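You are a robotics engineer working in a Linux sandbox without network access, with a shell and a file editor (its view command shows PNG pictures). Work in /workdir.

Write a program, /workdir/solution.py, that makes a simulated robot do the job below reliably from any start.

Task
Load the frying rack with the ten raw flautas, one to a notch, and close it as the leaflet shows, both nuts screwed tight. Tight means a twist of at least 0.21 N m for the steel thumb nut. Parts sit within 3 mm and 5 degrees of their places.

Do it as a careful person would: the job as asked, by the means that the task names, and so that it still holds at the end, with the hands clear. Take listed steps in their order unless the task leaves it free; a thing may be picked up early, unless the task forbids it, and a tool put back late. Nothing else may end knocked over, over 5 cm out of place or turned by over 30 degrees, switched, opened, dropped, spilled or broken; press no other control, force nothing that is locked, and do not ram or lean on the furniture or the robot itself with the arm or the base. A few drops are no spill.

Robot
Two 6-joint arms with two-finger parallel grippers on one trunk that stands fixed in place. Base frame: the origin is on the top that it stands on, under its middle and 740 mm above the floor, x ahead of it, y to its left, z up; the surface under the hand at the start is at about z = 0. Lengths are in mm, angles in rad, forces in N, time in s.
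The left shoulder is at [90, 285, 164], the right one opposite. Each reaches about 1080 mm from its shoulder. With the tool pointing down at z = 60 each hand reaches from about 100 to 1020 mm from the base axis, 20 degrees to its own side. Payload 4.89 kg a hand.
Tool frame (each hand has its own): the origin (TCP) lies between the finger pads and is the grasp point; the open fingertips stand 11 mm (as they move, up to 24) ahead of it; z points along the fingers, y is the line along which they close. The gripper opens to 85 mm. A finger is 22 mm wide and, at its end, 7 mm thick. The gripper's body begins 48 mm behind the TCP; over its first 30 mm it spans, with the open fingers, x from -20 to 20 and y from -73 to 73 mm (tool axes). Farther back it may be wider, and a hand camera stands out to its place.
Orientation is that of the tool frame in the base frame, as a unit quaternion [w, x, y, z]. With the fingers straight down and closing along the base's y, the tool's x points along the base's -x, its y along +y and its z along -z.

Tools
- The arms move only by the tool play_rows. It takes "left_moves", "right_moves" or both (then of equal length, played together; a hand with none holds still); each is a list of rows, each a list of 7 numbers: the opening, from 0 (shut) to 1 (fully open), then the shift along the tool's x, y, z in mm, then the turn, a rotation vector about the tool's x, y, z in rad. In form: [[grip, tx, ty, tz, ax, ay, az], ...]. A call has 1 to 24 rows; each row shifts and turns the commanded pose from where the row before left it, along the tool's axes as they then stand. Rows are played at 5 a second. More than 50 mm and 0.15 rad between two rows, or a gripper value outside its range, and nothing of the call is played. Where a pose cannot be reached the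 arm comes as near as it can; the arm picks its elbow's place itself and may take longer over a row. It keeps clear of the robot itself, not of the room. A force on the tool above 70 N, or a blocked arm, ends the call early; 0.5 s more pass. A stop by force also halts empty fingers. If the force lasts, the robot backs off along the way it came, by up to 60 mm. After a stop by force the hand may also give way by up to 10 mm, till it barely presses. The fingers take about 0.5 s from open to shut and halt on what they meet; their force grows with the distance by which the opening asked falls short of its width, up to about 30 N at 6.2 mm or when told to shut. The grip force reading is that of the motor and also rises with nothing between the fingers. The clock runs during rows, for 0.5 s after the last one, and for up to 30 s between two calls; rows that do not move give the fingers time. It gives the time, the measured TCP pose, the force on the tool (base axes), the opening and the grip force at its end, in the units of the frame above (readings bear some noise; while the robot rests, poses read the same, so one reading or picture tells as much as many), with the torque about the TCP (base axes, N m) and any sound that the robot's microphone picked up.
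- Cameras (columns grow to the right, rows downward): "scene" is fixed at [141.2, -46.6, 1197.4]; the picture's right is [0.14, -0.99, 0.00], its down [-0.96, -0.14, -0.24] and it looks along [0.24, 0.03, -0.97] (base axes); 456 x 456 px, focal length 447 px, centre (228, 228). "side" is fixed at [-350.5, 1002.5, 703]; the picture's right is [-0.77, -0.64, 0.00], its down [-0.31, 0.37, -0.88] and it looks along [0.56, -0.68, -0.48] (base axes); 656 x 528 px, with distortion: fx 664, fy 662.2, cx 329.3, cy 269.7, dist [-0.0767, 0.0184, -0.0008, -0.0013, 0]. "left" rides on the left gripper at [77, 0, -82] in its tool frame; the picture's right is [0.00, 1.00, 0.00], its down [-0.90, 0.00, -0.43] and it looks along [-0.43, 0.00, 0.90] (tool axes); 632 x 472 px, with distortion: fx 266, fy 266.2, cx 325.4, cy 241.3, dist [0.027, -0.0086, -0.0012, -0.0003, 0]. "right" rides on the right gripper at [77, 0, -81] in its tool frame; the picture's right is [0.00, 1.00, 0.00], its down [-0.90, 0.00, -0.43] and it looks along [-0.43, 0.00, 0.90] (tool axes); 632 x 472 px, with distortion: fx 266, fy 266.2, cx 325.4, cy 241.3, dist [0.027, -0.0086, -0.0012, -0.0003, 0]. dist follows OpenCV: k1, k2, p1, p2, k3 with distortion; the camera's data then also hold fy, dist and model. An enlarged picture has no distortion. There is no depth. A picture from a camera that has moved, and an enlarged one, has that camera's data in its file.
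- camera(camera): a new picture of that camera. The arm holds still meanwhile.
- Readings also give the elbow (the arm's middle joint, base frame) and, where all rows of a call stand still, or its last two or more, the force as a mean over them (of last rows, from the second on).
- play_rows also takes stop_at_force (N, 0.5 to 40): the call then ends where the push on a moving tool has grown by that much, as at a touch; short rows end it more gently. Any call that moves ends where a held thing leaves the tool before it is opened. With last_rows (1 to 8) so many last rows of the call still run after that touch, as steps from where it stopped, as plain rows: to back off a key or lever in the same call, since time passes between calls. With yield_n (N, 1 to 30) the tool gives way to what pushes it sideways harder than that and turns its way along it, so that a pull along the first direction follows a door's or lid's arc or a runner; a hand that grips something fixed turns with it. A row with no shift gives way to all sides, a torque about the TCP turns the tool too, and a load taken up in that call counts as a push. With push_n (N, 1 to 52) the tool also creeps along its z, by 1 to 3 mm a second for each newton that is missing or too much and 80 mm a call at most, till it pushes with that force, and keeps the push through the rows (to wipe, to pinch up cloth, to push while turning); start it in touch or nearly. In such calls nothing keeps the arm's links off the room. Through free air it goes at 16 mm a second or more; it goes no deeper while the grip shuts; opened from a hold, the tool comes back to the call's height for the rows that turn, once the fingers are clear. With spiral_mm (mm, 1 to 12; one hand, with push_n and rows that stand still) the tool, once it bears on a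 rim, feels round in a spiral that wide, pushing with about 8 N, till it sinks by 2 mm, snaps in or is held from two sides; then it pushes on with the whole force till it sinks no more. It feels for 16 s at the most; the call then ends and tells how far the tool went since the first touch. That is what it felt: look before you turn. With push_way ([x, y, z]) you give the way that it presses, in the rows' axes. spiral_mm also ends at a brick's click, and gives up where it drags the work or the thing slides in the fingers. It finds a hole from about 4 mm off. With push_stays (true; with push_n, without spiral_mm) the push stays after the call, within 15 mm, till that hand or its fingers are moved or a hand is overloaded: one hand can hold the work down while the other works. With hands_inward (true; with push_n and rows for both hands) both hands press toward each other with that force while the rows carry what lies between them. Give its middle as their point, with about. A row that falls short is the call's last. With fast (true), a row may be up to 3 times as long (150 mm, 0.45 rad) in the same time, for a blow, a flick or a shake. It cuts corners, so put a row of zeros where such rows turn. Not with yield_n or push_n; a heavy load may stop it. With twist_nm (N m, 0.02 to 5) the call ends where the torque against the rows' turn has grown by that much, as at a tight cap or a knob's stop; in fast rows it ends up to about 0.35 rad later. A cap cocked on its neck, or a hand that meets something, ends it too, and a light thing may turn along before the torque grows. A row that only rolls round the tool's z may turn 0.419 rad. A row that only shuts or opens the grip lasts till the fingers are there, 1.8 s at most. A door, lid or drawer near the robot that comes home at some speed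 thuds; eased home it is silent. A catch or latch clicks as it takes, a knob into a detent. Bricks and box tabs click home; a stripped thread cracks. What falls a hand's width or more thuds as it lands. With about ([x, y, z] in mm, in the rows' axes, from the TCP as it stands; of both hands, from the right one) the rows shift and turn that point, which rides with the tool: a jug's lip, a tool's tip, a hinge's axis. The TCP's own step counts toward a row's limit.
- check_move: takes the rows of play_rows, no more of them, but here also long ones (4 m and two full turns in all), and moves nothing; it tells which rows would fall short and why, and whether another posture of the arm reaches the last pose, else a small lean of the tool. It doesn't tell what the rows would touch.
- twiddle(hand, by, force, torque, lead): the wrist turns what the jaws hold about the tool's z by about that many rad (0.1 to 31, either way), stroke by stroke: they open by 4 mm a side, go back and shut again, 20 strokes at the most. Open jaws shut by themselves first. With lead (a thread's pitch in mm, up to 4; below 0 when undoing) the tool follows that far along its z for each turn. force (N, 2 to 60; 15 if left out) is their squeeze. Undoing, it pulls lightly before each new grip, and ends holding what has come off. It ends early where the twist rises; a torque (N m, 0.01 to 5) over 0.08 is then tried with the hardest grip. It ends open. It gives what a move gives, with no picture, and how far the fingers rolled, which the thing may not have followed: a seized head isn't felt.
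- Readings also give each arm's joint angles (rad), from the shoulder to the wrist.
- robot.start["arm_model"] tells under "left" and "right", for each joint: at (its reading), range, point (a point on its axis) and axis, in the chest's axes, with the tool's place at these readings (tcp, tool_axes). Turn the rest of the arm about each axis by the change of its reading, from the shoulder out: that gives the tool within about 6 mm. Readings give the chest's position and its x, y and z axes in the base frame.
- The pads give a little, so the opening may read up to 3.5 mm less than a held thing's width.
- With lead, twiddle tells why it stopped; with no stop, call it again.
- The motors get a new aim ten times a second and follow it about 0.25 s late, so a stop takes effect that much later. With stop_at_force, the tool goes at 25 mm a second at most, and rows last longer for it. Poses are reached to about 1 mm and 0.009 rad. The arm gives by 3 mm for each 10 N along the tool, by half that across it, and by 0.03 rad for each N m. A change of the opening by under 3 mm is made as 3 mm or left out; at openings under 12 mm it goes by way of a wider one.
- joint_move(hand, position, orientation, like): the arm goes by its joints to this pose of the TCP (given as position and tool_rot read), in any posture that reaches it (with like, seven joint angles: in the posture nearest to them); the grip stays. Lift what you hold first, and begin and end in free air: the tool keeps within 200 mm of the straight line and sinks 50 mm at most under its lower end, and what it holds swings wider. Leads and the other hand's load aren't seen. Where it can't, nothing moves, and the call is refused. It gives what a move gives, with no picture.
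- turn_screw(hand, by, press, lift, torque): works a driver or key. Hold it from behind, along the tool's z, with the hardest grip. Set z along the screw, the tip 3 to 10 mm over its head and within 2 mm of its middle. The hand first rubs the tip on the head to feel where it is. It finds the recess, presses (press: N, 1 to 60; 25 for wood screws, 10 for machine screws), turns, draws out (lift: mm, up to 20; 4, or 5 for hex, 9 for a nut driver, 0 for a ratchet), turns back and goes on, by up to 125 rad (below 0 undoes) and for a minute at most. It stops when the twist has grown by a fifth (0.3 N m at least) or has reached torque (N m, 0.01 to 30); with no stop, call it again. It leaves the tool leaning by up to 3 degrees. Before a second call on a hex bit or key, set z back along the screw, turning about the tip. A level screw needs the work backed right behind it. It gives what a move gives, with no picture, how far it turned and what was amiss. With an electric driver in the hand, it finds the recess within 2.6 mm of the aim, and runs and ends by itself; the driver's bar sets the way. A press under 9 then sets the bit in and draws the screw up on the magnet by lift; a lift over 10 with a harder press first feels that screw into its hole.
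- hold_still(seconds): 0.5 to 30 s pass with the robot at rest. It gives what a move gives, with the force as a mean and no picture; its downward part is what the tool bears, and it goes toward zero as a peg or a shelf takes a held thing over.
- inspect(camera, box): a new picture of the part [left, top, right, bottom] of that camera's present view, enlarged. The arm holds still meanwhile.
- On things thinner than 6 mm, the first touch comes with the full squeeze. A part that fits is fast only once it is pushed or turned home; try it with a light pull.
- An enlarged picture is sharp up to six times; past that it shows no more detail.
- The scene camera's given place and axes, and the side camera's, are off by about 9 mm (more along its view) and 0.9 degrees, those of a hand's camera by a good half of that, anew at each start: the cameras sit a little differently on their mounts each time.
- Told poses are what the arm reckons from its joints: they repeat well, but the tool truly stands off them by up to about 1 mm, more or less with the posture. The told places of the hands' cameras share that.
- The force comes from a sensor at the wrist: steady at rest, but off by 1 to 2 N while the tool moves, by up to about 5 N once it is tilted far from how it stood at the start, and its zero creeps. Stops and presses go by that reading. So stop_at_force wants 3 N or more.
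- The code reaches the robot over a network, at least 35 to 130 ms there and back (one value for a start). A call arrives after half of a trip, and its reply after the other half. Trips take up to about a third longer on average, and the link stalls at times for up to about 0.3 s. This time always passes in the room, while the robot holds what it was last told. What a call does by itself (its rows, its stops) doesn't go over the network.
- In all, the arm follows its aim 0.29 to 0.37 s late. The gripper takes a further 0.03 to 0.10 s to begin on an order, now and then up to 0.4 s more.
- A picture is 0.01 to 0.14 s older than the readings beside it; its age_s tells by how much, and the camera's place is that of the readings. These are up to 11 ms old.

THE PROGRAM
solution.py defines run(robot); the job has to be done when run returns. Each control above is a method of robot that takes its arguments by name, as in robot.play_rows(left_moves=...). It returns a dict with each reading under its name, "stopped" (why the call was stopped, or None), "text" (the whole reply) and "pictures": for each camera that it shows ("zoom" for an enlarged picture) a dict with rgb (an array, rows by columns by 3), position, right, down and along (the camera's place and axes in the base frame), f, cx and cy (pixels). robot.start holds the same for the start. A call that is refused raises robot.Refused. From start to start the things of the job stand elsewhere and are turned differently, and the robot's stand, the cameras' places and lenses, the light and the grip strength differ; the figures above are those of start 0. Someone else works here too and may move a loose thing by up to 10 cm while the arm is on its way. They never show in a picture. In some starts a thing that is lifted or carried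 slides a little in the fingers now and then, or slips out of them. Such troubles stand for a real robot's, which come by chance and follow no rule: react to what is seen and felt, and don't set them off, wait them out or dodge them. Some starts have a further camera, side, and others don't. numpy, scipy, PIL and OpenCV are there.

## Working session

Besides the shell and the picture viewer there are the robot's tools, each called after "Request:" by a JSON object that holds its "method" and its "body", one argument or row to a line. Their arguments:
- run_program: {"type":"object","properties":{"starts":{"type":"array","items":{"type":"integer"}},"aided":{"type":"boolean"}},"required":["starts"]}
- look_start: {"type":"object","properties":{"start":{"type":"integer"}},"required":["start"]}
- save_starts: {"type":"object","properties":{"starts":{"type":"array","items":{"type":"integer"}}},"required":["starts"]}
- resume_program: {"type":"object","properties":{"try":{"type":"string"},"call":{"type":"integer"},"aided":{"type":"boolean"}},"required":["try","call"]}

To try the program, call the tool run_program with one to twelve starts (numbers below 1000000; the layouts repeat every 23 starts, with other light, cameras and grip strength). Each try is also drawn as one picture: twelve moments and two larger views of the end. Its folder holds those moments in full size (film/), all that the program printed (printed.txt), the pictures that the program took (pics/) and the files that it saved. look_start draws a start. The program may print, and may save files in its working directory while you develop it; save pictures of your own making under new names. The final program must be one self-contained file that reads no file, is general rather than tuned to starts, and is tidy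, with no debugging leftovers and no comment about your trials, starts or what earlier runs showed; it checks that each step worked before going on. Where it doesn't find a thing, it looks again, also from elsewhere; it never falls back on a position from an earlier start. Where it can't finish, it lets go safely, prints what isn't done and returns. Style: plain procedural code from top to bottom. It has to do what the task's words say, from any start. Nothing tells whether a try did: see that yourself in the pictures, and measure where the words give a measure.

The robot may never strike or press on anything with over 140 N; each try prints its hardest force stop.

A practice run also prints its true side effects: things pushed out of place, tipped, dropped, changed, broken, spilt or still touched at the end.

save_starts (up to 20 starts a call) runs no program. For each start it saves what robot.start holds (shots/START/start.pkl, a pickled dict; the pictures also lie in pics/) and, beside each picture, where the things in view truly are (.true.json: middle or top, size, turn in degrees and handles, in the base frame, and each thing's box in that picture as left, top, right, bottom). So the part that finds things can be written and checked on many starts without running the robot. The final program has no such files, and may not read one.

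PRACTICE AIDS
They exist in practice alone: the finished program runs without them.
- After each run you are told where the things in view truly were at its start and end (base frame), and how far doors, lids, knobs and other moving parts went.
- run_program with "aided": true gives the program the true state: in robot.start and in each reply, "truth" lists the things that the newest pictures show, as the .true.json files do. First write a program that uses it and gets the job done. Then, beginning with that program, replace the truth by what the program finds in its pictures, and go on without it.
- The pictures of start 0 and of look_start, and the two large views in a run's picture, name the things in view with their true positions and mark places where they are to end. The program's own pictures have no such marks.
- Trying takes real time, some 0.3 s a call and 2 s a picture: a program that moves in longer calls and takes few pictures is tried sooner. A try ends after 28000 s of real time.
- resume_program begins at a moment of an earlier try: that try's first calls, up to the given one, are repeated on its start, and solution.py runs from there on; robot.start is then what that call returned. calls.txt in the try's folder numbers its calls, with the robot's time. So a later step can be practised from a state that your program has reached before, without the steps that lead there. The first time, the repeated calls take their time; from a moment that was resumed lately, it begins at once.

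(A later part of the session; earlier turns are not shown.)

```bash
cd /workdir && cat src/e_find.py
```

```text
# ---------------------------------------------------------------- finding things
COUNT = {"base": 1, "tray": 1, "board": 1, "grid": 1, "tier": 1, "handle": 1, "spacer": 4, "nut": 2, "flauta": 10}
LEAST_LIKENESS = {"base": 0.5, "tray": 0.5, "board": 0.5, "grid": 0.55, "tier": 0.55, "handle": 0.5, "spacer": 0.6,
                  "nut": 0.55, "flauta": 0.58}
LEVELS = {"grid": (20, 0, 45), "tier": (20, 0, 45), "handle": (8, 0, 30), "spacer": (0, 55),
          "nut": (0, 70), "flauta": (8, 45)}  # on which parts are looked for; after the first, those of fallen ones
TILT = {"grid": 0.1, "tier": 0.1, "handle": 0.12, "spacer": 0.45, "nut": 0.45, "flauta": 0.25}  # usual in a fallen part
SMALL, PLATES = ("spacer", "nut"), ("grid", "tier", "handle")
FIRST_LOOK = {"flauta": (360, 290), **dict.fromkeys(PLATES, (380, -330)), **dict.fromkeys(SMALL, (190, -330))}
DRILL = [(340, 0, 0.25, 0), (270, 1.4, 0.25, 0.35), (330, 1.4, 0.55, -0.3), (270, 0, -0.1, 0), (330, -1.4, 0.55, 0.3),
         (270, -1.4, 0.1, -0.35), (260, 0, 0.5, 0), (300, 0.7, 0.3, 0), (300, -0.7, 0.3, 0)]


def parts_of(*kinds):
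    return [part for part in S["parts"] if part["kind"] in kinds]


def loose(*kinds):
    return [part for part in parts_of(*kinds) if "seat" not in part and part is not S["held"]]


def missing(kind):
    return COUNT[kind] - len(parts_of(kind))


def least_likeness(kind):
    """How well a part has to show; less is asked after each search for its kind that has found none."""
    return LEAST_LIKENESS[kind] - 0.06 * S["not found"].count(kind)


def forget(part):
    S["parts"] = [other for other in S["parts"] if other is not part]
    S["last seen"][part["kind"]] = place_of(part)[:2]
    S["to seek"].add(part["kind"])


def move_rack(frame):
    S["rack"]["frame"] = flat(*frame[:3, 3], heading(frame))
    for part in S["parts"]:
        if "seat" in part:
            part["frame"] = S["rack"]["frame"] @ part["seat"]


def viewing(target, away, yaw, pitch, aside=0.0):
    """The tool frame at which the camera has a point so far away, above the fingers in its picture."""
    T = pointing([0, 0, 0], yaw, pitch)
    camera = camera_frame(T)
    return shift(*target - away * camera[:3, :3] @ unit(np.array([aside, -0.2, 1.0])) - camera[:3, 3]) @ T


def go_if_clear(goal):
    if clearance(goal, S["opening"][S["hand"]], obstacles(), loaded=True) > 25 and reachable(goal):
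        travel(goal)
        return True
    return False


def look_at(target, away, margin, twist=0.0):
    """A picture of a point, from above or as nearly so as the arm allows; None if it allows none."""
    if not S["held"] and target[1] * SIDE[S["hand"]] > 170:
        use("left" if target[1] > 0 else "right")
    outward = np.arctan2(*(target - shoulder())[1::-1])
    for yaw, pitch in itertools.product((0, 0.7, -0.7), (0.25, 0.45, 0.65, 0.05)):
        if go_if_clear(viewing(target, away, outward + twist + yaw, pitch + 0.3 * abs(twist))):
            return shoot(target, margin)
    return None


def look_for(kind, target, away, margin, twist):
    """A picture of a point in which a new part may be; one of metal is easily mistaken for bits of the others."""
    picture = look_at(target, away, margin, twist)
    if picture and kind != "flauta":
        picture["known"] = [part for part in parts_of("base", "flauta", *PLATES) if (kind in SMALL or "homes" in S)
                            and in_view(picture, project(picture, part_skin(part))).any()]
    return picture


def rests(kind, fallen):
    """The ways in which a part may rest on the level z = 0, as groups of frames."""
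    def turned(frame, n, span=np.pi):
        return [turn(z=angle) @ frame for angle in np.arange(n) * span / n]

    if kind == "spacer":
        return [[shift(z=15)], turned(shift(z=10.5) @ ALONG_X, 15)]
    if kind == "nut":
        return [[shift(z=14)], [shift(z=6) @ turn(x=np.pi)], turned(shift(z=13.5) @ ALONG_X, 24, 2 * np.pi),
                turned(shift(z=14.7) @ turn(y=1.035), 24, 2 * np.pi)]
    if kind == "flauta":
        return [turned(shift(z=11.5), 60)]
    toppled = shift(z=12.7) @ turn(x=1.618) if kind == "handle" else shift(z=10) @ turn(x=0.33)
    return [turned(np.eye(4), 90)] + ([turned(toppled, 180, 2 * np.pi)] if fallen else [])


def fitted(part, pictures, slack, others):
    """A part fitted to pictures, at about the tilt that it has."""
    kind = part["kind"]
    tilt = 0.1 * TILT[kind] if part.get("askew") else 0.02 if kind == "flauta" else 0
    yaw = 0.1 if kind in SMALL else 0.05 if kind == "flauta" else 0.02
    return fit(part, pictures, [slack, slack, slack, tilt, tilt, yaw], others=others)


def fitted_askew(part, pictures, slack):
    """A part that may have fallen, fitted to pictures from many tilts. It counts as level unless a tilt suits them
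    clearly better. The grid's rods look alike, so it is also tried a rod further each way."""
    def tilted(start, angle):
        frame = nudged(start, shift(*start[:3, 3]), [0, 0, 0, tilt * np.cos(angle), tilt * np.sin(angle), 0])
        slacks = [slack, slack, slack, tilt / 2, tilt / 2, tilt / 3]
        return fit(dict(part, frame=frame, askew=True), pictures, slacks, others=others)

    tilt, others = TILT[part["kind"]], covers(part["kind"])
    level = shift(*place_of(part)) @ part["rest"]
    starts = [level @ shift(x) for x in ((0, -ROD_PITCH, ROD_PITCH) if part["kind"] == "grid" else (0,))]
    found = [fitted(dict(part, frame=start, askew=False), pictures, slack, others) for start in starts]
    found += [tilted(start, angle) for start in starts for angle in np.arange(6) * np.pi / 3]
    return max(found, key=lambda part: part["likeness"] - 0.07 * part["askew"])


def covers(kind):
    """The solids that may hide a new part of a kind."""
    kinds = ("base",) + (("handle",) if kind in PLATES else PLATES) + (("flauta",) if kind == "board" else ())
    return solids_of(part for part in S["parts"] if "seat" in part or part["kind"] in kinds and part["kind"] != kind)


def refit(part, pictures, slack):
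    """Corrects the place of a part by new pictures. Gives whether they show it. The arm's shadow may dim it, so less
    is asked of it each time that it has had to be sought anew."""
    found = fitted(part, pictures, slack, solids_but(part))
    least = least_likeness(part["kind"]) - (0.2 if part["kind"] in SMALL else 0.08) - 0.07 * S["searches"]
    if found["likeness"] < max(least, 0.28):
        return False
    part.update(found)
    return True


def propped(part, eye):
    """The part slid along its line of sight to where it shows and rests on the table or on known things; None if it
    is one of those."""
    def near(solids):
        return [solid for solid in solids if distance(solid, frames[:, :3, 3]).min() < norm(points).max()]

    def free(i):
        return shows[i] and gap(apply(frames[i], points), solids, 0.0) > -1.9

    kind, ray, points = part["kind"], eye - place_of(part), kind_skin(part["kind"])
    rises = np.arange(8 if kind == "flauta" and missing("board") else 0, 101, 2) - part_skin(part)[:, 2].min()
    frames = np.array([shift(*ray * rise / ray[2]) @ part["frame"] for rise in rises])
    cores = np.array([apply(frame, points[::4] / 2) for frame in frames])
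    for peer in near(solids_of(parts_of(*SMALL) if kind in SMALL else parts_of(kind))):
        if np.mean(distance(peer, cores) < 0, 1).max() > 0.5:
            return None
    shows, solids = ~hidden(frames[:, :3, 3] + 11 * unit(ray), eye, solids_but()), near(solids_but())
    i = next(filter(free, range(abs(rises).argmin(), len(rises))), None)
    while i and free(i - 1):
        i -= 1
    return None if i is None else dict(part, frame=frames[i])


def candidates(picture, kind, spot, level, fallen=False):
    """The parts of a kind that a picture may show on about a level, the likeliest first."""
    reach, count, keep = (62, 5, 16) if kind in SMALL else (72, 10, 40) if kind == "flauta" else (200, 6, 12)
    tiles = [spot + [x, y, level] for x, y in itertools.product(2 * reach * np.arange(-2, 3), repeat=2)]
    tiles = [tile for tile in tiles if in_view(picture, project(picture, tile), -40)] if reach < 100 else [tiles[12]]
    sought = dict(kind=kind, shape=rack_shape(False, True)) if kind == "base" else dict(kind=kind)
    rough = [part for tile in tiles for group in rests(kind, fallen)
             for part in sweep(picture, [dict(sought, frame=shift(*tile) @ T) for T in group], reach, count)]
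    rough = (part for part in likeliest_first(rough) if in_view(picture, project(picture, place_of(part)), 20)
             and distance(BACK_WALL, place_of(part)) > -3)
    if reach < 100:
        rough = filter(None, (propped(part, place_of(picture)) for part in rough if coloured(picture, part, []) > 0.4))
    found = [fitted(part, [picture], 1.5 if kind in SMALL else 4, [] if kind == "base" else covers(kind))
             for part in itertools.islice(rough, keep)]
    return likeliest_first(dict(part, rest=shift(*-place_of(part)) @ part["frame"]) for part in found
                           if part["likeness"] > least_likeness(kind) - 0.3)


def likeliest_first(parts):
    return sorted(parts, key=lambda part: -part["likeness"])


def among(part, others):
    """Whether one of the others is of a part's kind and in its place."""
    return any(other["kind"] == part["kind"] and norm(place_of(other) - place_of(part)) < 12 for other in others)


def is_sure(part):
    return part["likeness"] > least_likeness(part["kind"])


def has_room(part):
    """Whether a part can be where it seems to be. It may have pushed its neighbours aside a little."""
    fixed = [TABLE] + solids_of(other for other in S["parts"] if "seat" in other or other is S["rack"])
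    if gap(part_skin(part), fixed) < -7 or distance(BACK_WALL, place_of(part)) < -3:
        return False
    if part["kind"] in PLATES:
        return all(norm(place_of(part) - place_of(other)) > 40 for other in loose(*PLATES))
    return gap(part_skin(part), solids_but()) > -10 and not among(part, S["parts"])


def shows_whole(picture, part):
    points = part_skin(part)
    return (in_view(picture, project(picture, points)) & ~hidden(points, place_of(picture), picture["hands"])).all()


def second_thoughts(part, picture, view):
    """What a part in a picture may be, given a new view: it may lie elsewhere along the line of sight, and a spacer or
    nut may rest in another way."""
    kind, place = part["kind"], place_of(part)
    ray = unit(place_of(picture) - place)
    if kind not in SMALL:
        slid = [dict(part, frame=shift(*ray * step) @ part["frame"]) for step in range(-39, 100, 3)]
        best = max(slid, key=lambda guess: likeness(view, dict(guess, play=2.0), covers(kind)))
        return [part] if among(best, [part]) else [part, best]
    others = [other for rise in (0, 30) for other in candidates(view, kind, place * [1, 1, 0], place[2] - 14 + rise)]
    return [part] + likeliest_first(other for other in others if norm(np.cross(place_of(other) - place, ray)) < 25)[:2]


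def examined(part, picture):
    """A part that a picture may show, as two views agree on it once it has been seen from near; None if no two do."""
    kind, size, views = part["kind"], norm(kind_skin(part["kind"])).max(), [picture]
    for twist in (-0.9, 0.9, 0.0):
        view = look_for(kind, place_of(part), 200 + size, 45 + size, twist)
        if view:
            found = [(fitted_askew(guess, [other, view], 6), other)
                     for guess in second_thoughts(part, picture, view) for other in views]
            best = likeliest_first(dict(seen, likeness=min(likeness(p, seen, covers(kind)) for p in (other, view)))
                                   for seen, other in found)[0]
            if best["likeness"] > least_likeness(kind) - 0.05:
                return best
            if max(best["likeness"], part["likeness"] - 0.4) < 0.3:
                return None
            views.append(view)
    return None


def note(part, picture, fallen):
    """Adds a part that a picture may show to the known ones, after a closer look if there is any doubt. Gives whether
    it is there."""
    if fallen or part["likeness"] < least_likeness(part["kind"]) + 0.15 or not shows_whole(picture, part):
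        part = examined(part, picture)
    if part is None or not has_room(part):
        return False
    S["parts"].append(part)
    return True


def note_all(picture, kinds, spot, n, fallen, mistakes):
    """Notes the missing parts that a picture shows on their n-th level. Of doubtful ones only the likeliest are
    examined, and none that has turned out a mistake before."""
    def is_new(part):
        return missing(part["kind"]) and has_room(part) and not among(part, mistakes)

    found, doubtful = [], []
    for kind in kinds:
        if missing(kind) and n < len(LEVELS[kind]):
            found += candidates(picture, kind, spot, LEVELS[kind][n], fallen)
    for part in likeliest_first(found):
        if is_new(part) and is_sure(part) and not note(part, picture, fallen):
            mistakes.append(part)
        elif is_new(part) and not among(part, doubtful):
            doubtful.append(part)
    doubtful = [fitted_askew(part, [picture], 3) for part in list(filter(is_new, doubtful))[:5]]
    for part in likeliest_first(doubtful)[:2]:
        if is_new(part) and part["likeness"] > least_likeness(part["kind"]) - 0.12 and not note(part, picture, True):
            mistakes.append(part)


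def spots(hint, spacing):
    """Points all over the table, the nearest to a hint first."""
    grid = [hint + spacing * np.array([0.87 * i, j + i % 2 / 2]) for i in range(-4, 5) for j in range(-7, 8)]
    grid = np.unique(np.clip([p for p in grid if 0 < p[0] < 600 and abs(p[1]) < 680], [90, -580], [480, 580]), axis=0)
    return [np.append(p, 0) for p in sorted(grid, key=lambda p: norm(p - hint))]


def search(kinds, wanted, fallen):
    """Looks over the table for parts of these kinds till none of the wanted kinds is missing. It begins where they
    were last seen, unless that has led nowhere. With fallen, they may also lie askew and on top of other things, but
    not at the far end of the table."""
    away, margin, spacing = (400, 150, 230) if kinds[0] in SMALL else (450, 230, 260)
    hint, mistakes = np.array(FIRST_LOOK[kinds[0]]), {0.0: [], 0.8: []}
    if S["searches"] % 3:
        hint = S["last seen"].get(max(wanted, key=missing), hint)
    for spot, twist in sorted(itertools.product(spots(hint, spacing)[:12 if fallen else None], mistakes),
                              key=lambda view: norm(view[0][:2] - hint) + (250 if fallen else 500) * view[1]):
        picture = any(map(missing, wanted)) and look_for(kinds[0], spot, away, margin, twist)
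        if picture:
            whole = dict(picture, known=())
            for part in loose(*kinds):
                if norm(place_of(part) - spot) < 160 and shows_whole(picture, part):
                    if fitted(part, [whole], 3, solids_but(part))["likeness"] < 0.35:
                        forget(part)
            for n in range(3 if fallen or twist else 1):
                note_all(picture, kinds, spot, n, fallen, mistakes[twist])
    S["to seek"] -= set(wanted)


def find_under(parts, kind):
    """Looks for the tray or board on which these parts lie; the job can be done without it."""
    if parts and missing(kind):
        spot = np.mean([place_of(part) for part in parts], 0) * [1, 1, 0]
        picture = look_at(spot, 450, 230)
        for part in filter(is_sure, candidates(picture, kind, spot, 0)[:1] if picture else []):
            S["parts"].append(dict(part, frame=flat(*place_of(part)[:2], 0, heading(part["frame"]))))


def find_rack():
    """Looks for the rack, first where it was last seen. There it needn't show well: something may have fallen on it."""
    known = S["rack"]["frame"]
    for twist in (0.0, 0.8):
        for spot in spots(known[:2, 3], 260)[:7]:
            picture = look_at(spot, 460, 245, twist)
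            found = picture and candidates(picture, "base", spot, 0)
            if found and (is_sure(found[0]) or found[0]["likeness"] > 0.35 and among(found[0], S["parts"])):
                yaw = heading(known) + wrap(heading(found[0]["frame"]) - heading(known), np.pi)
                move_rack(flat(*place_of(found[0])[:2], 0, yaw))
                S["rack is"] = "just found"
                return
    raise GiveUp("the rack isn't to be found")


def rack_shape(dots, plates):
    """The rack with all that is in it. Its dots, which a load shades, and the plates' edges are looked for as told."""
    load = [dict(solid, seen=solid["seen"] and plates and part["kind"] != "flauta") for part in S["parts"]
            if "seat" in part for solid in solids_of([dict(part, frame=part["seat"])])]
    return [solid if dots or not load else dict(solid, holes=[]) for solid in SHAPES["base"]] + load


def follow_rack(picture, slack, by_posts):
    """Corrects the place of the rack by a picture; by_posts leaves out the plates, which have play on them. A slack
    under 1 mm means that the rack was seen there a moment ago."""
    def fit_rack(rack, slack, plates):
        rack = dict(rack, shape=rack_shape(True, plates))
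        return fit(rack, [picture], [slack, slack, 0.25, 0, 0, slack / 150], others=others)

    others = solids_of(part for part in S["parts"] if "seat" not in part and part is not S["rack"])
    known = flat(*place_of(S["rack"])[:2], S["floor"][S["hand"]], heading(S["rack"]["frame"]))
    found = fit_rack(dict(S["rack"], frame=known), slack, True)
    least = 0.35 if S["rack is"] == "just found" or slack < 1 else 0.5
    if likeness(picture, dict(found, shape=rack_shape(False, True), play=1.0), others) < least:
        S["rack is"] = "lost"
        raise Setback("the rack isn't where it was")
    move_rack((fit_rack(found, 0.5, False) if by_posts else found)["frame"])


def calibrate():
    """Finds how the working hand's camera truly sits, from pictures of the rack from many sides."""
    anchors, sightings = DOTS[[0, 4, 40, 44, 80, 84]], []
    scale = np.array([8, 8, 8, 0.012, 0.012, 0.012])

    def misses(x):
        mount, points = shift(*x[:3]) @ turn(*x[3:6]), apply(flat(*x[6:]), anchors)
        return np.concatenate([0.3 * x[:6] / scale] + [
            (project(dict(picture, frame=picture["tool"] @ CAMERA @ mount), points) - pixels).ravel()
            * pixel_size(picture, points[0]) for picture, pixels in sightings])

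    for away, yaw, pitch, aside in DRILL * 3:
        middle = place_of(S["rack"]) + [0, 0, 8]
        outward = np.arctan2(*(middle - shoulder())[1::-1])
        if not go_if_clear(viewing(middle, away, outward / 2 + yaw * SIDE[S["hand"]], pitch, aside * SIDE[S["hand"]])):
            continue
        picture = shoot(middle, 150)
        guesses = [dict(S["rack"], frame=S["rack"]["frame"] @ turn(z=angle)) for angle in (-0.025, 0, 0.025)]
        slack = [3, 3, 5, 0.015, 0.015, 0.02]
        found = likeliest_first(fit(part, [picture], slack) for part in sweep(picture, guesses, 35, 6))[0]
        found = fit(found, [picture], slack)
        if found["likeness"] < 0.6:
            find_rack()
            continue
        sightings.append((picture, project(picture, apply(found["frame"], anchors))))
        while True:
            best = least_squares(misses, [0] * 6 + [*place_of(found), heading(found["frame"])],
                                 x_scale=[*scale, 8, 8, 8, 0.012])
            if best.fun.std() < 0.45 or len(sightings) == 1:
                break
            sightings.pop(0)
        S["mount"][S["hand"]] = shift(*best.x[:3]) @ turn(*best.x[3:6])
        move_rack(flat(*best.x[6:]))
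        S["floor"][S["hand"]] = best.x[8]
        if len(sightings) >= 6:
            return
    raise GiveUp("the %s camera couldn't be calibrated" % S["hand"])
```

```bash
cd /workdir && sed -n 1,340p src/f_job.py
```

```text
# ---------------------------------------------------------------- taking things
WIDTH = {"flauta": 23.2, "spacer": 22, "nut": 27, "tier": 14, "grid": 44.4, "handle": 18}  # between the pads
SPARE = {"flauta": 14, "spacer": 16, "nut": 15, "tier": 16, "grid": 10, "handle": 22}  # more opening to come near it
RELEASE = {"flauta": 5, "spacer": 8, "nut": 9, "tier": 10, "grid": 8, "handle": 16}  # more opening to let it go
GIVE = {  # how far a part may slide and turn between the pads
    "flauta": (6, 0, 0.8, 0, 0.012, 0), "spacer": (4, 0, 3.5, 0, 0.1, 0), "nut": (4, 0, 3.5, 0, 0.1, 0),
    "tier": (4, 0, 3.5, 0, 0.1, 0), "grid": (4, 0, 3.5, 0.03, 0.1, 0), "handle": (0.7, 0, 3.5, 0.08, 0.004, 0)}
GRIPS = {  # cost, where the fingertips are along the part, across it and up it, and the hand's pitch
    "flauta": [(0, 20, 0, -4, 0.26), (1, 20, 0, -3, 0.5), (2, 0, 0, -5, 0), (7, 0, 0, -2.5, 0), (8, 34, 0, -4, 0.26),
               (8, -30, 0, -5, 0), (11, 30, 0, -2.5, 0), (12, 52, 0, -3, 0), (13, 52, 0, -3, -0.4)]
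    + [(14 + 2 * z + x / 15, x, 0, z, 0) for z in (0, 1.5, 3) for x in (0, 30)],
    "tier": [(abs(x) / 6 + 0.7 * (z + 3) + 20 * abs(pitch), x, 0, z, pitch)
             for x, z, pitch in itertools.product((0, -25, 25, -45, 45), (-3, 1.5, 4), (0, -0.3, 0.3))],
    "grid": [(3 * abs(n) + 0.7 * (z + 3) + 20 * abs(pitch), x, n * ROD_PITCH, z, pitch)
             for x, n, z, pitch in itertools.product((-22.5, 22.5), range(-2, 3), (-3, 1, 2.4), (0, -0.3, 0.3))],
    "handle": [(abs(x) / 5 + 0.4 * (z + 14) + 20 * abs(pitch), x, 0, z, pitch)
               for x, z, pitch in itertools.product((0, -20, 20), (-10, -3), (0, -0.3, 0.3))]}
SOFT_GRIP = 21.7  # the opening that holds a flauta without denting it
PITCHES = (-0.73, 1.02)  # between which the hand keeps off the table
FITTING = {"spacer": (-0.4, 1.1), "nut": (-0.05, 0.05)}  # pitches at which the hand can put these on a post


def holds(part):
    if part["kind"] == "flauta":
        return reading("grip_force") > 1.5 or reading("width") > S["opening"][S["hand"]] + 1
    return abs(reading("width") - part["width"]) < 4.5


def shut_on(part):
    """Shuts the fingers on a part. A flauta is thinner from some sides; the opening is made to suit it."""
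    set_opening(SOFT_GRIP if part["kind"] == "flauta" else 0)
    while part["kind"] == "flauta" and reading("grip_force") < 3 and S["opening"][S["hand"]] > SOFT_GRIP - 2:
        opening = S["opening"][S["hand"]] - (5 - reading("grip_force")) / 4.5
        set_opening(opening + 6)
        set_opening(opening)


def upright_pitch(axis):
    """The hand's pitch at which a spacer or nut stands upright, by its axis in the tool's frame."""
    return np.arctan2(axis[0], -axis[2])


def fits_as_held(kind, axis):
    """Whether a part that is held with this axis can go straight into the rack. The wrist has to turn a nut, and a
    spacer can't be aimed well if the camera sees it from the side."""
    return kind not in SMALL or FITTING[kind][0] < upright_pitch(axis) < FITTING[kind][1]


def detour(kind, axis):
    """The cost of the leaning and the new grips that follow once a spacer or nut is held with this axis."""
    axis = -axis if kind == "spacer" and axis[2] > 0 else axis
    pitch = upright_pitch(axis)
    if PITCHES[0] < pitch < PITCHES[1]:
        return 0 if abs(pitch) < 0.03 else abs(pitch) + (1 if fits_as_held(kind, axis) else 2)
    return 5 if PITCHES[0] - np.pi / 2 < pitch < PITCHES[1] + np.pi / 2 else 12


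def small_grips(part):
    """Ways to take a spacer or nut: from any side if it stands; if it lies, across its axis or else by its ends."""
    def fingertips(tip, yaw):
        T, lowest = pointing(tip, yaw, pitch), floor + 2.5 + 11 * abs(np.sin(pitch))
        return T @ shift(x=max(lowest - tip[2], 0) / T[2, 0]) if stands and pitch else raised(T, lowest)

    kind, middle, axis = part["kind"], place_of(part), part["frame"][:3, 2]
    width, floor, stands = WIDTH[kind], part_skin(part)[:, 2].min(), abs(axis[2]) > 0.98
    yaws = np.arange(24) * np.pi / 12 if stands else np.arctan2(axis[1], axis[0]) + np.array([0, np.pi])
    for yaw, pitch in itertools.product(yaws, (0, 0.3, 0.5, 0.7, 0.9, 1, -0.3, -0.5, -0.66)):
        hand = pointing(middle, yaw, pitch)[:3, :3]
        cost = abs(pitch) + detour(kind, axis @ hand)
        if stands:
            yield cost, fingertips(middle + [0, 0, 3 if kind == "spacer" else -3], yaw), width
            continue
        yield cost, fingertips(middle + 5 * hand[:, 2], yaw), width
        for aside, roll, depth in itertools.product((-11, 0, 11), (-0.45, 0, 0.45), (4, 1)):
            tips = fingertips(middle + aside * axis + depth * hand[:, 2], yaw)
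            cost = abs(pitch) + abs(roll) + abs(aside) / 7 + 13 - depth
            yield cost, nudged(tips, part["frame"], [0, 0, 0, 0, 0, roll]), width
        centre, length = (middle, 30) if kind == "spacer" else (middle - 4 * axis, 20)
        for rise in (0, 4, 7) if abs(axis[2]) < 0.2 else ():
            yield abs(pitch) + 8 + rise, fingertips(centre + [0, 0, rise], yaw + np.pi / 2), length


def grips(part):
    """Ways to take a part: their cost, the tool frame as shifted to the fingertips, and the width between the pads.
    Flautas and the handle's bar are round, so the hand may roll about them."""
    kind, frame, rolls = part["kind"], part["frame"], [(0, 0)]
    if kind in SMALL:
        return list(small_grips(part))
    rolled = roll_of(frame)
    if kind == "flauta":
        rolls = [(12 * abs(roll), roll - rolled) for roll in (0, -0.4, 0.4)]
    if kind == "handle":
        frame, rolls = frame @ shift(z=BAR), [(12 * abs(roll - rolled), roll - rolled) for roll in (0, -0.2, 0.2)]
    angles = np.array([0, np.pi]) + (np.pi / 2 if kind == "grid" else 0)
    return [(cost + more, frame @ turn(x=roll) @ turn(z=angle) @ pointing(tips, 0, pitch), WIDTH[kind])
            for cost, *tips, pitch in GRIPS[kind] for more, roll in rolls for angle in angles]


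def effort(T):
    """How awkward a tool frame is for the working arm."""
    arm = posture(T)
    return 99.0 if arm is None else 0.12 * arm[1] ** 2 + norm(T[:2, 3] - shoulder()[:2]) / 700


def best_first(options, room):
    """Goes through options that begin with their cost, the cheapest first. The function room gives an option's
    clearance; a small one adds to its cost, and none rules it out."""
    waiting, options = [], sorted((option for option in options if option[0] < 50), key=lambda option: option[0])
    for option in options + [(np.inf,)]:
        waiting.sort(key=lambda entry: entry[0])
        while waiting and waiting[0][0] <= option[0]:
            yield waiting.pop(0)[1]
        free = room(option) if option[0] < np.inf else 0
        if free > 1:
            waiting.append((option[0] + 4 / min(free, 10) - 0.4, option))


def hands_for(parts):
    """Puts the hands to work in turn, first the one that suits these parts."""
    sides = np.array([place_of(part)[1] for part in parts])
    left_first = sides.max() > -100 if parts[0]["kind"] == "flauta" else sides.mean() > 150
    for hand in ("left", "right") if left_first else ("right", "left"):
        use(hand, wide=max(sides * SIDE[hand]) > 200)
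        yield hand


def way_in(frames, opening, solids):
    """The least clearance of the empty hand at these tool frames and on its way to the first of them."""
    free = np.inf
    for T in frames + [frames[0] @ shift(z=-back) for back in (25, 60, 130)]:
        free = min(free, clearance(T, opening, solids)) if free > 1 else free
    return free


def choose_grip(parts):
    """The part to take, the tool frame to take it with and its width there, with a hand opened for it; or None.
    The more setbacks a step has had, the more chance has a say, so that the same grip isn't tried over and over."""
    random = np.random.default_rng(S["setbacks"])
    for hand in hands_for(parts):
        options = []
        for part in parts:
            for (cost, tips, width), tight in itertools.product(grips(part), (False, True)):
                grip = raised(tips, 2.2 + 11 * abs(tips[2, 0])) @ shift(z=-fingertip(width))
                cost += effort(grip) + 2 * part.get("failures", 0) + 5 * tight
                cost += random.uniform(0, 3 * np.clip(S["setbacks"] - 1, 0, 4))
                options.append((cost, part, grip, width, width + (5.5 if tight else SPARE[part["kind"]])))
        for _, part, grip, width, opening in itertools.islice(
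                best_first(options, lambda option: way_in([option[2]], option[4], obstacles(option[1]))), 150):
            if abs(opening - S["opening"][hand]) > 0.1:
                set_opening(opening)
            if reachable(*(grip @ shift(z=z) for z in (-130, -60, 6))):
                return part, grip, width
    return None


def drag(part):
    """Draws a part out of a spot that is too tight for the fingers, with their shut tips pressed lightly on its top."""
    points = part_skin(part)
    middle = points[norm((points - place_of(part))[:, :2]) < 20]
    top, things = np.append(place_of(part)[:2], middle[:, 2].max()), obstacles(part)[1:]
    ways = [30 * np.array([np.cos(angle), np.sin(angle), 0]) for angle in np.arange(12) * np.pi / 6]
    ways = [way for way in ways if min(gap(points + share * way + [0, 0, 3], things) for share in (0.3, 0.6, 1)) > -1]
    forget(part)
    for _ in hands_for([part]):
        options, solids = [], obstacles()
        for way, yaw, pitch in itertools.product(ways, np.arange(8) * np.pi / 4, (0, 0.4, 0.8)):
            T = pointing(top + [0, 0, 11 * np.sin(pitch)], yaw, pitch) @ shift(x=-11 * bool(pitch), z=-fingertip(0))
            room = gap((top + 2 * way)[None], things, 60)
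            options.append((effort(T) + 2 * pitch - room / 8, T, way))
        set_opening(0)
        for _, T, way in itertools.islice(
                best_first(options, lambda option: way_in([option[1], shift(*option[2]) @ option[1]], 0, solids)), 60):
            if reachable(T @ shift(z=-130), T, shift(*way) @ T):
                travel(T @ shift(z=-60))
                if not feel(shift(z=5) @ T, 4) and feel(shift(z=-4) @ T, 3, step=0.6):
                    feel(shift(*way[:2], -1) @ aim(), 10, step=2.5)
                return


def take(parts):
    """Takes the handiest of these parts."""
    choice, kind = choose_grip(parts), parts[0]["kind"]
    if not choice or choice[0].get("failures", 0) > 2:
        drag(choice[0] if choice else parts[0])
        raise Setback("the fingers had no room round a " + kind)
    part, grip, width = choice
    on_part, pictures = inverse(part["frame"]) @ grip, []
    part.update(failures=part.get("failures", 0) + 1, width=width, tries=0)
    travel(grip @ shift(z=-130))
    for back, slack in ((130, 4.0), (45, 1.5)):
        if pictures and feel(grip @ shift(z=-back), 5):
            raise Setback("the hand met something above the " + kind)
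        pictures.append(shoot(part_skin(part), 35 if kind in SMALL else 18))
        if not refit(part, pictures, slack):
            forget(part)
            raise Setback("the %s isn't where it was" % kind)
        grip = part["frame"] @ on_part
    move(grip @ shift(z=-40))
    if feel(grip @ shift(z=4 * (kind == "handle")), 4, step=3.5) and (inverse(grip) @ tool())[2, 3] < -2.5:
        raise Setback("the fingers met something beside the " + kind)
    opening = S["opening"][S["hand"]]
    shut_on(part)
    if not holds(part):
        set_opening(opening)
        raise Setback("the fingers missed the " + kind)
    in_hand = inverse(on_part)
    in_hand[[0, 2], 3] = apply(inverse(tool()), place_of(part))[[0, 2]]
    if kind in SMALL and width == WIDTH[kind]:
        axis = in_hand[:3, 2] * (-1 if kind == "spacer" and in_hand[2, 2] > 0 else 1)
        in_hand = shift(in_hand[0, 3], 0, in_hand[2, 3]) @ turn(y=np.arctan2(axis[0], axis[2]))
    if kind == "flauta":
        in_hand = in_hand @ turn(x=np.arctan(in_hand[1, 2] / in_hand[1, 1]))
    part["taken at"], part["in hand"], S["held"], S["searches"] = aim(), in_hand, part, 0
    lifted = shift(z=0 if kind in SMALL else 80 if kind in PLATES and place_of(part)[2] > 40 else 12) @ aim()
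    move(lifted, lifted @ shift(z=-100 if kind in SMALL else -40))


def look_in_hand(picture):
    """Sees whether the held part has slid between the fingers, and where to. Of a flauta only the half before the
    fingers shows well, and only its slide along itself matters."""
    part = S["held"]
    kind, about, covers = part["kind"], tool() @ shift(z=fingertip(part["width"]) - 6), []
    if kind == "flauta":
        about, covers = part["frame"], [dict(box(-50, 50, -30, 30, -60, 60), frame=about @ shift(x=-55))]
    give, play_in_grip = np.array(GIVE[kind]), np.array([0, 0.15, 0, 0.002, 0, 0.002])
    kept = fit(part, [picture], 0.1 * give + play_in_grip, about, covers)
    slid = fit(dict(part, frame=shift(z=-give[2]) @ part["frame"]), [picture], give + play_in_grip, about, covers)
    found = slid if slid["likeness"] > kept["likeness"] + 0.1 else kept
    if found["likeness"] > 0.25:
        part.update({"frame": found["frame"], "in hand": inverse(tool()) @ found["frame"]})
    return found["likeness"] > 0.25


def let_go():
    set_opening(S["held"]["width"] + RELEASE[S["held"]["kind"]])
    S["held"] = None


# ---------------------------------------------------------------- putting things down
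THREAD_START = 8.0  # how far above its seat a nut begins to bite
SEAM = 89.5  # the height on the posts at which the thread ends and parts may catch
PITCH_OF_THREAD = 1.25  # mm a turn
TWIST, LEAST_TWIST = 0.32, 0.26  # N m; the second will do if the pads don't hold for the first


def free_spots(part):
    """Tool frames, with their costs, that put the held spacer or nut on the table as nearly upright as can be."""
    in_hand, things = part["in hand"], obstacles()[1:]
    pitches = upright_pitch(in_hand[:3, 2]) + np.array([0, 1, -1, 2, -2]) * np.pi / 2
    T = pointing([0, 0, 0], 0, np.clip(next(p for p in pitches if PITCHES[0] - 0.15 < p < PITCHES[1] + 0.15), *PITCHES))
    lowest = min(apply(T @ in_hand, kind_skin(part["kind"]))[:, 2].min(),
                 apply(T, hand_skin(part["width"]))[:, 2].min() - 0.5)
    T = shift(*-apply(T, in_hand[:3, 3])[:2], -lowest) @ T
    for x, y in itertools.product(range(200, 480, 25), range(-510, 60, 25)):
        free = gap(np.array([[x, y, 10.0]]), things, 80)
        for yaw in np.arange(8) * np.pi / 4 if free > 30 else ():
            goal = flat(x, y, 0, yaw) @ T
            yield effort(goal) + np.hypot(x - 330, y + 200) / 250 + 120 / free, goal


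def handy(part, solids):
    """Whether a spacer or nut is so placed that the hand has ample room for one of the best grips on it."""
    ways = grips(part)
    least = min(cost for cost, _, _ in ways)
    frames = (tips @ shift(z=-fingertip(width)) for cost, tips, width in ways if cost < least + 0.2)
    return any(way_in([T], WIDTH[part["kind"]] + SPARE[part["kind"]], solids) > 8 and effort(T) < 1.2 for T in frames)


def tipped(roll):
    """How the handle's frame moves as it is tipped over a long edge of its plate."""
    return nudged(np.eye(4), shift(y=-12.5 * np.sign(roll)), [0, 0, 0, roll, 0, 0])


def handle_spots(part):
    """Tool frames, with their costs, that stand the held handle on the table or the tray. One that was taken lying is
    put down a little tipped, and falls back on its plate."""
    ground, yaws = [TABLE] + solids_of(parts_of("tray")), np.arange(16) * np.pi / 8
    for x, y, z, yaw in itertools.product(range(200, 480, 30), range(-480, 60, 30), (0, 8, 20), yaws):
        frame = flat(x, y, z, yaw)
        feet = apply(frame, [[along, across, 0] for along in (-85, 85) for across in (-12, 12)])
        if abs(np.min([distance(solid, feet) for solid in ground], 0)).max() < 3:
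            for roll in (0, -0.15, 0.15):
                T = frame @ tipped(roll) @ inverse(part["in hand"])
                yield effort(T) + 6 * norm(lean_and_yaw(T)[0]) ** 2 + np.hypot(x - 350, y + 250) / 100, T


def home_spots(part):
    """Tool frames, with their costs, that put the held flauta, tier or grid where one of its kind has lain."""
    for home, angle in itertools.product(S["homes"], (0, np.pi)):
        if home["kind"] == part["kind"]:
            T = home["frame"] @ turn(z=angle) @ inverse(part["in hand"])
            yield effort(T) + 6 * norm(lean_and_yaw(T)[0]) ** 2, T


def set_down():
    """Puts the held part down for a new grip; back where it was taken only if no other spot suits."""
    def room(option):
        T, width = option[1], part["width"] + RELEASE[kind]
        if kind not in SMALL:
            return clearance(shift(z=6) @ T, width, [TABLE] + things, True)
        free = min(5 * clearance(T, width, [TABLE]), clearance(T, width, things, True) - 12)
        return free if free > 1 and handy(dict(part, frame=T @ part["in hand"]), things) else 0

    part, things = S["held"], obstacles()[1:]
    kind = part["kind"]
    look_in_hand(shoot(part_skin(part), 35))
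    spots_for = free_spots if kind in SMALL else handle_spots if kind == "handle" else home_spots
    middle, old = part["in hand"][:3, 3], part["taken at"]
    options = ((cost + 5 * (norm(apply(T, middle) - apply(old, middle)) < 35), T) for cost, T in spots_for(part))
    for _, goal in itertools.chain(itertools.islice(best_first(options, room), 60), [(0, old)]):
        if reachable(shift(z=60) @ goal, goal, goal @ shift(z=-70)):
            travel(shift(z=60) @ goal)
            if not feel(shift(z=6) @ goal, 4):
                feel(shift(z=-4) @ goal, 3, step=1.0)
            let_go()
            T = part["frame"]
            if kind in SMALL:
                axis = T[:3, 2] * ([0, 0, 1] if abs(T[2, 2]) > 0.7 else [1, 1, 0])
                T[:3, :3] = Rotation.align_vectors([axis], [T[:3, 2]])[0].as_matrix() @ T[:3, :3]
            if kind == "handle" and abs(roll_of(T)) < 0.3:
                T = T @ inverse(tipped(roll_of(T)))
            part.update(frame=T, failures=-2, askew=False)
            move(aim() @ shift(z=-70))
            return
    raise GiveUp("there is no free spot for the " + kind)


def choose_seat(seat):
    """The turn of the held part on its seat that suits the arm best, and how far above the seat it is let go."""
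    def room(option):
        width, strokes = WIDTH[kind] + RELEASE[kind], (0.8, -0.8) if kind == "nut" else ()
        free = clearance(option[1], width, solids) + (1 if kind == "flauta" else 0)
        way = [shift(z=z) @ option[1] for z in (15, 40, 80)] + [option[1] @ turn(z=angle) for angle in strokes]
        return min([free] + [clearance(T, width, solids) + 2 for T in way if free > 1])

    part = S["held"]
    kind, solids, options = part["kind"], obstacles(), []
    angles = np.arange(0, 6.28, np.pi / 12 if kind in SMALL else np.pi)
    for angle, drop in itertools.product(angles, range(0, 24, 2) if kind == "spacer" else [0]):
        goal = shift(z=drop) @ S["rack"]["frame"] @ seat @ turn(z=angle) @ inverse(part["in hand"])
```

```bash
cd /workdir && sed -n 341,660p src/f_job.py
```

```text
        if norm(lean_and_yaw(goal)[0]) < FITTING.get(kind, PITCHES)[1]:
            options.append((effort(goal) + drop / 10, goal, seat @ turn(z=angle), drop))
    for _, goal, turned, drop in itertools.islice(best_first(options, room), 30):
        if reachable(shift(z=120) @ goal, goal):
            return turned, drop
    return None


def over_seat(part, seat, rise, aside=(0.0, 0.0)):
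    """The tool frame that has the part so far above its seat, and aside along x and y."""
    return shift(*aside, rise) @ S["rack"]["frame"] @ seat @ inverse(part["in hand"])


def height_over(seat):
    return place_of(S["held"])[2] - apply(S["rack"]["frame"], seat[:3, 3])[2]


def slide_down(seat, rises, rest):
    """Lowers the held part along the posts, through these rises, till it bears at about the rise rest. Where it
    catches, it is rubbed to and fro under a light push, each time along another line. A plate that catches with one
    end turns between the fingers before the force grows much; the torque tells, and it mustn't go on till it wedges."""
    def lopsided():
        return part["kind"] in PLATES and norm((reading("wrist_torque") - level)[:2]) > 0.2

    def bears():
        return reading("force")[2] - hanging[2] > 2 or lopsided()

    part, hanging, level = S["held"], reading("force"), reading("wrist_torque")
    aside, strokes, last_free = np.zeros(2), 0, rises[0] + 3
    for rise in rises:
        strokes_so_far = strokes
        while feel(over_seat(part, seat, rise, aside), 3, step=2.0) or bears():
            caught, first = height_over(seat), strokes
            while strokes == first or bears():
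                strokes += 1
                near_enough = 0 if strokes < 5 else 6 if strokes < 13 else 40 if part["kind"] == "spacer" else 12
                if caught < rest + near_enough:
                    return
                if strokes > 16 or lopsided() and rest + 8 < caught < last_free - 8:
                    raise Setback("the %s catches on a post" % part["kind"])
                way = (1.7 + 0.1 * strokes) * np.array([np.cos(2.4 * strokes), np.sin(2.4 * strokes)])
                play([over_seat(part, seat, caught - 1.5, aside + np.sin(phase) * way)
                      for phase in np.arange(11) * np.pi / 5])
            aside += 0.12 * (reading("force") - hanging)[:2]
        if strokes == strokes_so_far:
            last_free = rise
    if rises[-1] > rest:
        feel(over_seat(part, seat, rest - 3, aside), 3, step=1.0)


def put_in(seat, drop):
    """Lowers the held part onto its seat in the rack, or to drop above it, and lets it go."""
    part = S["held"]
    kind, underside = part["kind"], apply(seat, kind_skin(part["kind"]))[:, 2].min()
    high, low = POST_TOP + 40 - underside, 24 if kind == "flauta" else POST_TOP + 10 - underside
    part["tries"] += 1
    part["bound for"] = seat
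    travel(over_seat(part, seat, high))
    for rise, slack, margin in ((high, 2.0, 90), (low, 0.8, 50)):
        if rise == low and feel(over_seat(part, seat, low), 4):
            raise Setback("the %s met something above the rack" % kind)
        picture = shoot(part_skin(part), margin)
        follow_rack(picture, slack, kind != "flauta")
        if not look_in_hand(picture) and rise == low and S["setbacks"] < 4:
            raise Setback("the %s doesn't show between the fingers" % kind)
    S["rack is"] = "known"
    move(over_seat(part, seat, low - 3))
    if kind == "flauta":
        feel(over_seat(part, seat, 0), 3, step=2.0)
        if height_over(seat) > 9:
            raise Setback("the flauta didn't go into its notch")
    else:
        rest = THREAD_START if kind == "nut" else drop
        last = rest if drop > 3 else rest + 4
        stops = np.array([POST_TOP - 2, POST_TOP - 6, SEAM + 3, SEAM - 1.5, SEAM - 5]) - underside
        if kind in PLATES:
            stops = np.linspace(stops[0], stops[-1], 10)
        slide_down(seat, [*stops[stops > last + 1], last], rest)
    if kind != "nut":
        let_go()
    S["held"] = None
    count_as_seated(part)
    if kind != "nut":
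        move(over_seat(part, seat, max(low + 25, 70)))


def count_as_seated(part):
    """Takes a part to be on the seat that it was bound for, till a look tells otherwise."""
    seat = part.pop("bound for")
    part.update(seat=seat, frame=S["rack"]["frame"] @ seat, placings=part.get("placings", 0) + 1, askew=False)
    if part["kind"] != "nut":
        S["to confirm"] = [other for other in parts_of(part["kind"]) if "seat" in other and (
            other is part or part["kind"] == "flauta" and abs(other["seat"][2, 3] - seat[2, 3]) < 1)]


def confirm():
    """Sees that the parts just placed sit on their seats, from up to three sides; one that doesn't is loose again."""
    kind = S["to confirm"][0]["kind"]
    points = np.concatenate([part_skin(part) for part in S["to confirm"]])
    for twist in (None, 0.0, 0.9):
        picture = shoot(points, 50) if twist is None else look_at(points.mean(0), 280, 130, twist)
        if picture:
            follow_rack(picture, 1.5, False)
            found = [as_seen(part, picture, 1.5 if twist is None else 3.5) for part in S["to confirm"]]
            astray = [(part, seen) for part, seen in zip(S["to confirm"], found) if not sits(part, seen)]
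            S["to confirm"] = [part for part, _ in astray]
        if not S["to confirm"]:
            return
    S["to confirm"] = []
    for part, seen in astray:
        part.update({"frame": seen["frame"], "askew": True, "bound for": part.pop("seat")})
        if seen["likeness"] < least_likeness(kind) - 0.1:
            forget(part)
    raise Setback("a %s isn't on its seat" % kind)


def as_seen(part, picture, slack):
    """A part that counts as seated, as a picture shows it. The ends of a plate may have stayed up the posts."""
    others, rises = solids_but(part), np.arange(0, POST_TOP + 5 - place_of(part)[2], 5)
    seen = fitted(dict(part, askew=False), [picture], slack, others)
    if part["kind"] not in PLATES:
        return seen
    frames = [part["frame"] @ shift(z=(a + b) / 2) @ turn(y=np.arctan((a - b) / 2 / POST))
              for a, b in itertools.product(rises, repeat=2)]
    frames.sort(key=lambda T: -likeness(picture, dict(part, frame=T, play=2.5), others))
    stuck = likeliest_first(fit(dict(part, frame=T), [picture], [3, 3, 3, 0.08, 0.015, 0.02], T, others)
                            for T in frames[:6])[0]
    return stuck if stuck["likeness"] > seen["likeness"] + 0.08 else seen


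def sits(part, seen):
    """Whether a part is seen where it counts as seated. Notches and posts leave it play in one direction at most."""
    error = abs(inverse(part["frame"]) @ seen["frame"])
    (along, across, up), tilt = error[:3, 3], error[2, 0] * (part["kind"] in PLATES)
    return (seen["likeness"] > least_likeness(part["kind"]) - 0.2 and along < 1.8 + 0.6 * part["placings"]
            and across < 5 and up < 3.5 and tilt < 0.025)


def twiddle(by, twist):
    """Turns the nut between the fingers by so many rad, or till it is tight. Gives whether the twist got there."""
    reply = call("twiddle", hand=S["hand"], by=by, force=15, torque=twist, lead=np.copysign(PITCH_OF_THREAD, by))
    S["opening"][S["hand"]], S["aim"][S["hand"]] = float(reading("width")), tool()
    return "torque" in (reply["stopped"] or "")


def screw_on(nut):
    """Gives the nut that was last put on a post some turns. It is tight once the twist is reached on its seat."""
    if "rise" in nut:
        over = over_seat(nut, nut["seat"], 70)
        if norm(tool()[:3, 3] - over[:3, 3]) > 15:
            travel(over)
        set_opening(WIDTH["nut"] + SPARE["nut"])
        picture = shoot(part_skin(nut), 60)
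        follow_rack(picture, 1.0, True)
        lifted = dict(nut, frame=shift(z=nut["rise"]) @ nut["frame"])
        seen = fit(lifted, [picture], [0.7, 0.7, 2.5, 0, 0, 0], others=solids_but(nut))
        if seen["likeness"] < 0.35:
            forget(nut)
            raise Setback("the nut isn't on its post")
        nut["rise"] = place_of(seen)[2] - place_of(nut)[2]
        if nut["stopped"] and nut["rise"] < 2.5:
            nut["tight"] = True
            return
        grip = seen["frame"] @ inverse(nut["in hand"])
        move(shift(z=25) @ grip)
        if feel(grip, 4, step=3.5):
            raise Setback("the fingers met something beside the nut")
        if nut["stopped"]:
            twiddle(-6, TWIST)
    nut.update(rise=nut.get("rise", THREAD_START), stopped=False, rounds=nut.get("rounds", 0) + 1)
    before = tool()[2, 3]
    nut["stopped"] = twiddle(25, TWIST if nut["rounds"] < 6 else LEAST_TWIST)
    nut["rise"] = max(nut["rise"] + tool()[2, 3] - before, 0)
    move(over_seat(nut, nut["seat"], 70))


# ---------------------------------------------------------------- the job

def leaflet():
    """What goes into the rack, in its order: the kind of each part and its seat in the rack's frame. The notches are
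    filled from the right, so that no flauta is carried over the others."""
    def flautas(z):
        return [("flauta", flat(x, 0, z, np.pi / 2)) for x in NOTCHES[::1 if S["rack"]["frame"][1, 0] > 0 else -1]]

    def pair(kind, z):
        return [(kind, shift(x, 0, z)) for x in (-POST, POST)]

    return (flautas(25.5) + pair("spacer", 28.5) + [("tier", shift(z=43.5))] + flautas(63.5) + pair("spacer", 66.5)
            + [("grid", shift(z=81.5)), ("handle", shift(z=89.5))] + pair("nut", 108.5))


def steps_left():
    done = [part["seat"][:3, 3] for part in S["parts"] if "seat" in part and part.get("tight", part["kind"] != "nut")]
    return [(kind, seat) for kind, seat in leaflet() if not any(norm(seat[:3, 3] - place) < 1 for place in done)]


def work_on(kind, seat):
    """Does what comes next on the way to getting a part of this kind onto its seat."""
    if S["rack is"] == "lost":
        if S["held"] and kind in PLATES:
            set_down()
        find_rack()
    if S["to confirm"]:
        return confirm()
    for nut in parts_of("nut"):
        if "seat" in nut and not nut.get("tight"):
            return screw_on(nut)
    if not S["held"]:
        if kind in S["to seek"] or not loose(kind):
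            if S["searches"] > 7 or S["not found"].count(kind) > 2:
                raise GiveUp("no %s is to be found within reach" % kind)
            S["searches"] += 1
            search(SMALL if kind in SMALL else PLATES if kind in PLATES else [kind], [kind], True)
        if not loose(kind):
            S["not found"].append(kind)
            raise Setback("no %s was seen" % kind)
        in_the_way = [part for part in loose(kind) if distance(SHAPES["base"][0], apply(
            inverse(S["rack"]["frame"]), part_skin(part) * [1, 1, 0])).min() < 8]
        take(in_the_way or loose(kind))
    choice = S["held"]["tries"] < 3 and fits_as_held(kind, S["held"]["in hand"][:3, 2]) and choose_seat(seat)
    if choice:
        put_in(*choice)
    else:
        set_down()


def back_off():
    """Takes the hand out of whatever it was doing. A part that was lost right over its seat may well be on it."""
    part = S["held"]
    over_it = part and "bound for" in part and norm((S["rack"]["frame"] @ part["bound for"] - part["frame"])[:2, 3]) < 6
    if part and not holds(part):
        S["held"] = None
        if over_it:
            part.update(rise=THREAD_START, stopped=False)
            count_as_seated(part)
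        else:
            forget(part)
    elif part and part["tries"] == (1 if part["kind"] in PLATES else 2):
        S["rack is"] = "lost"
    ways_out = [raised(aim(), 190), aim() @ shift(z=-70)][::1 if over_it else -1] if aim()[2, 3] < 190 else []
    for T in filter(passes, ways_out):
        with contextlib.suppress(FellShort):
            play(route([T], 14.0))
            return


def set_up(robot):
    start = robot.start
    rack = dict(kind="base", frame=shift(340, 20))
    S.update(robot=robot, reading=start, hand="right", held=None, parts=[], rack=rack, aim={}, floor={},
             opening={hand: FULL_OPENING for hand in SIDE}, mount={hand: np.eye(4) for hand in SIDE},
             shoulders={hand: np.add(start["arm_model"][hand]["point"][0], start["chest position"]) for hand in SIDE})
    S.update({"to confirm": [], "to seek": set(), "last seen": {}, "not found": [], "searches": 0, "rack is": "lost"})
    S["lens"] = {hand: start["pictures"][hand] for hand in SIDE}


def survey():
    """Calibrates both cameras and finds all parts."""
    use("right")
    find_rack()
    if missing("base"):
        S["parts"].append(S["rack"])
    calibrate()
    search(PLATES, PLATES, False)
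    find_under(loose(*PLATES), "tray")
    search(SMALL, SMALL, False)
    use("left")
    calibrate()
    search(["flauta"], ["flauta"], False)
    find_under(loose("flauta"), "board")
    S["homes"] = [dict(part) for part in loose("flauta", *PLATES)]
    S["rack is"] = "known"


def load_and_close():
    attempts, setbacks, troubled = [], [], False
    while steps_left():
        step = len(steps_left())
        attempts.append(step)
        S["setbacks"] = setbacks.count(step)
        if attempts.count(step) > 20:
            raise GiveUp("a %s wouldn't go into its place" % steps_left()[0][0])
        try:
            if troubled:
                back_off()
            troubled = False
            if "homes" not in S:
                survey()
            work_on(*steps_left()[0])
        except Setback as setback:
            print("Trying again:", setback)
            setbacks.append(step)
            troubled = True


def stand_clear():
    """Puts down what is still held and takes both hands aside."""
    for _ in range(3):
        try:
            back_off()
            if S["held"]:
                set_down()
            use("left")
            return use("right")
        except (GiveUp, Setback) as why:
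            print("The hands aren't clear yet:", why)


def run(robot):
    set_up(robot)
    try:
        load_and_close()
        print("The rack is loaded and closed, and both nuts are tight.")
    except GiveUp as why:
        print("Stopped, as %s. Not yet in place: %s." % (why, ", ".join(kind for kind, _ in steps_left())))
    stand_clear()
```

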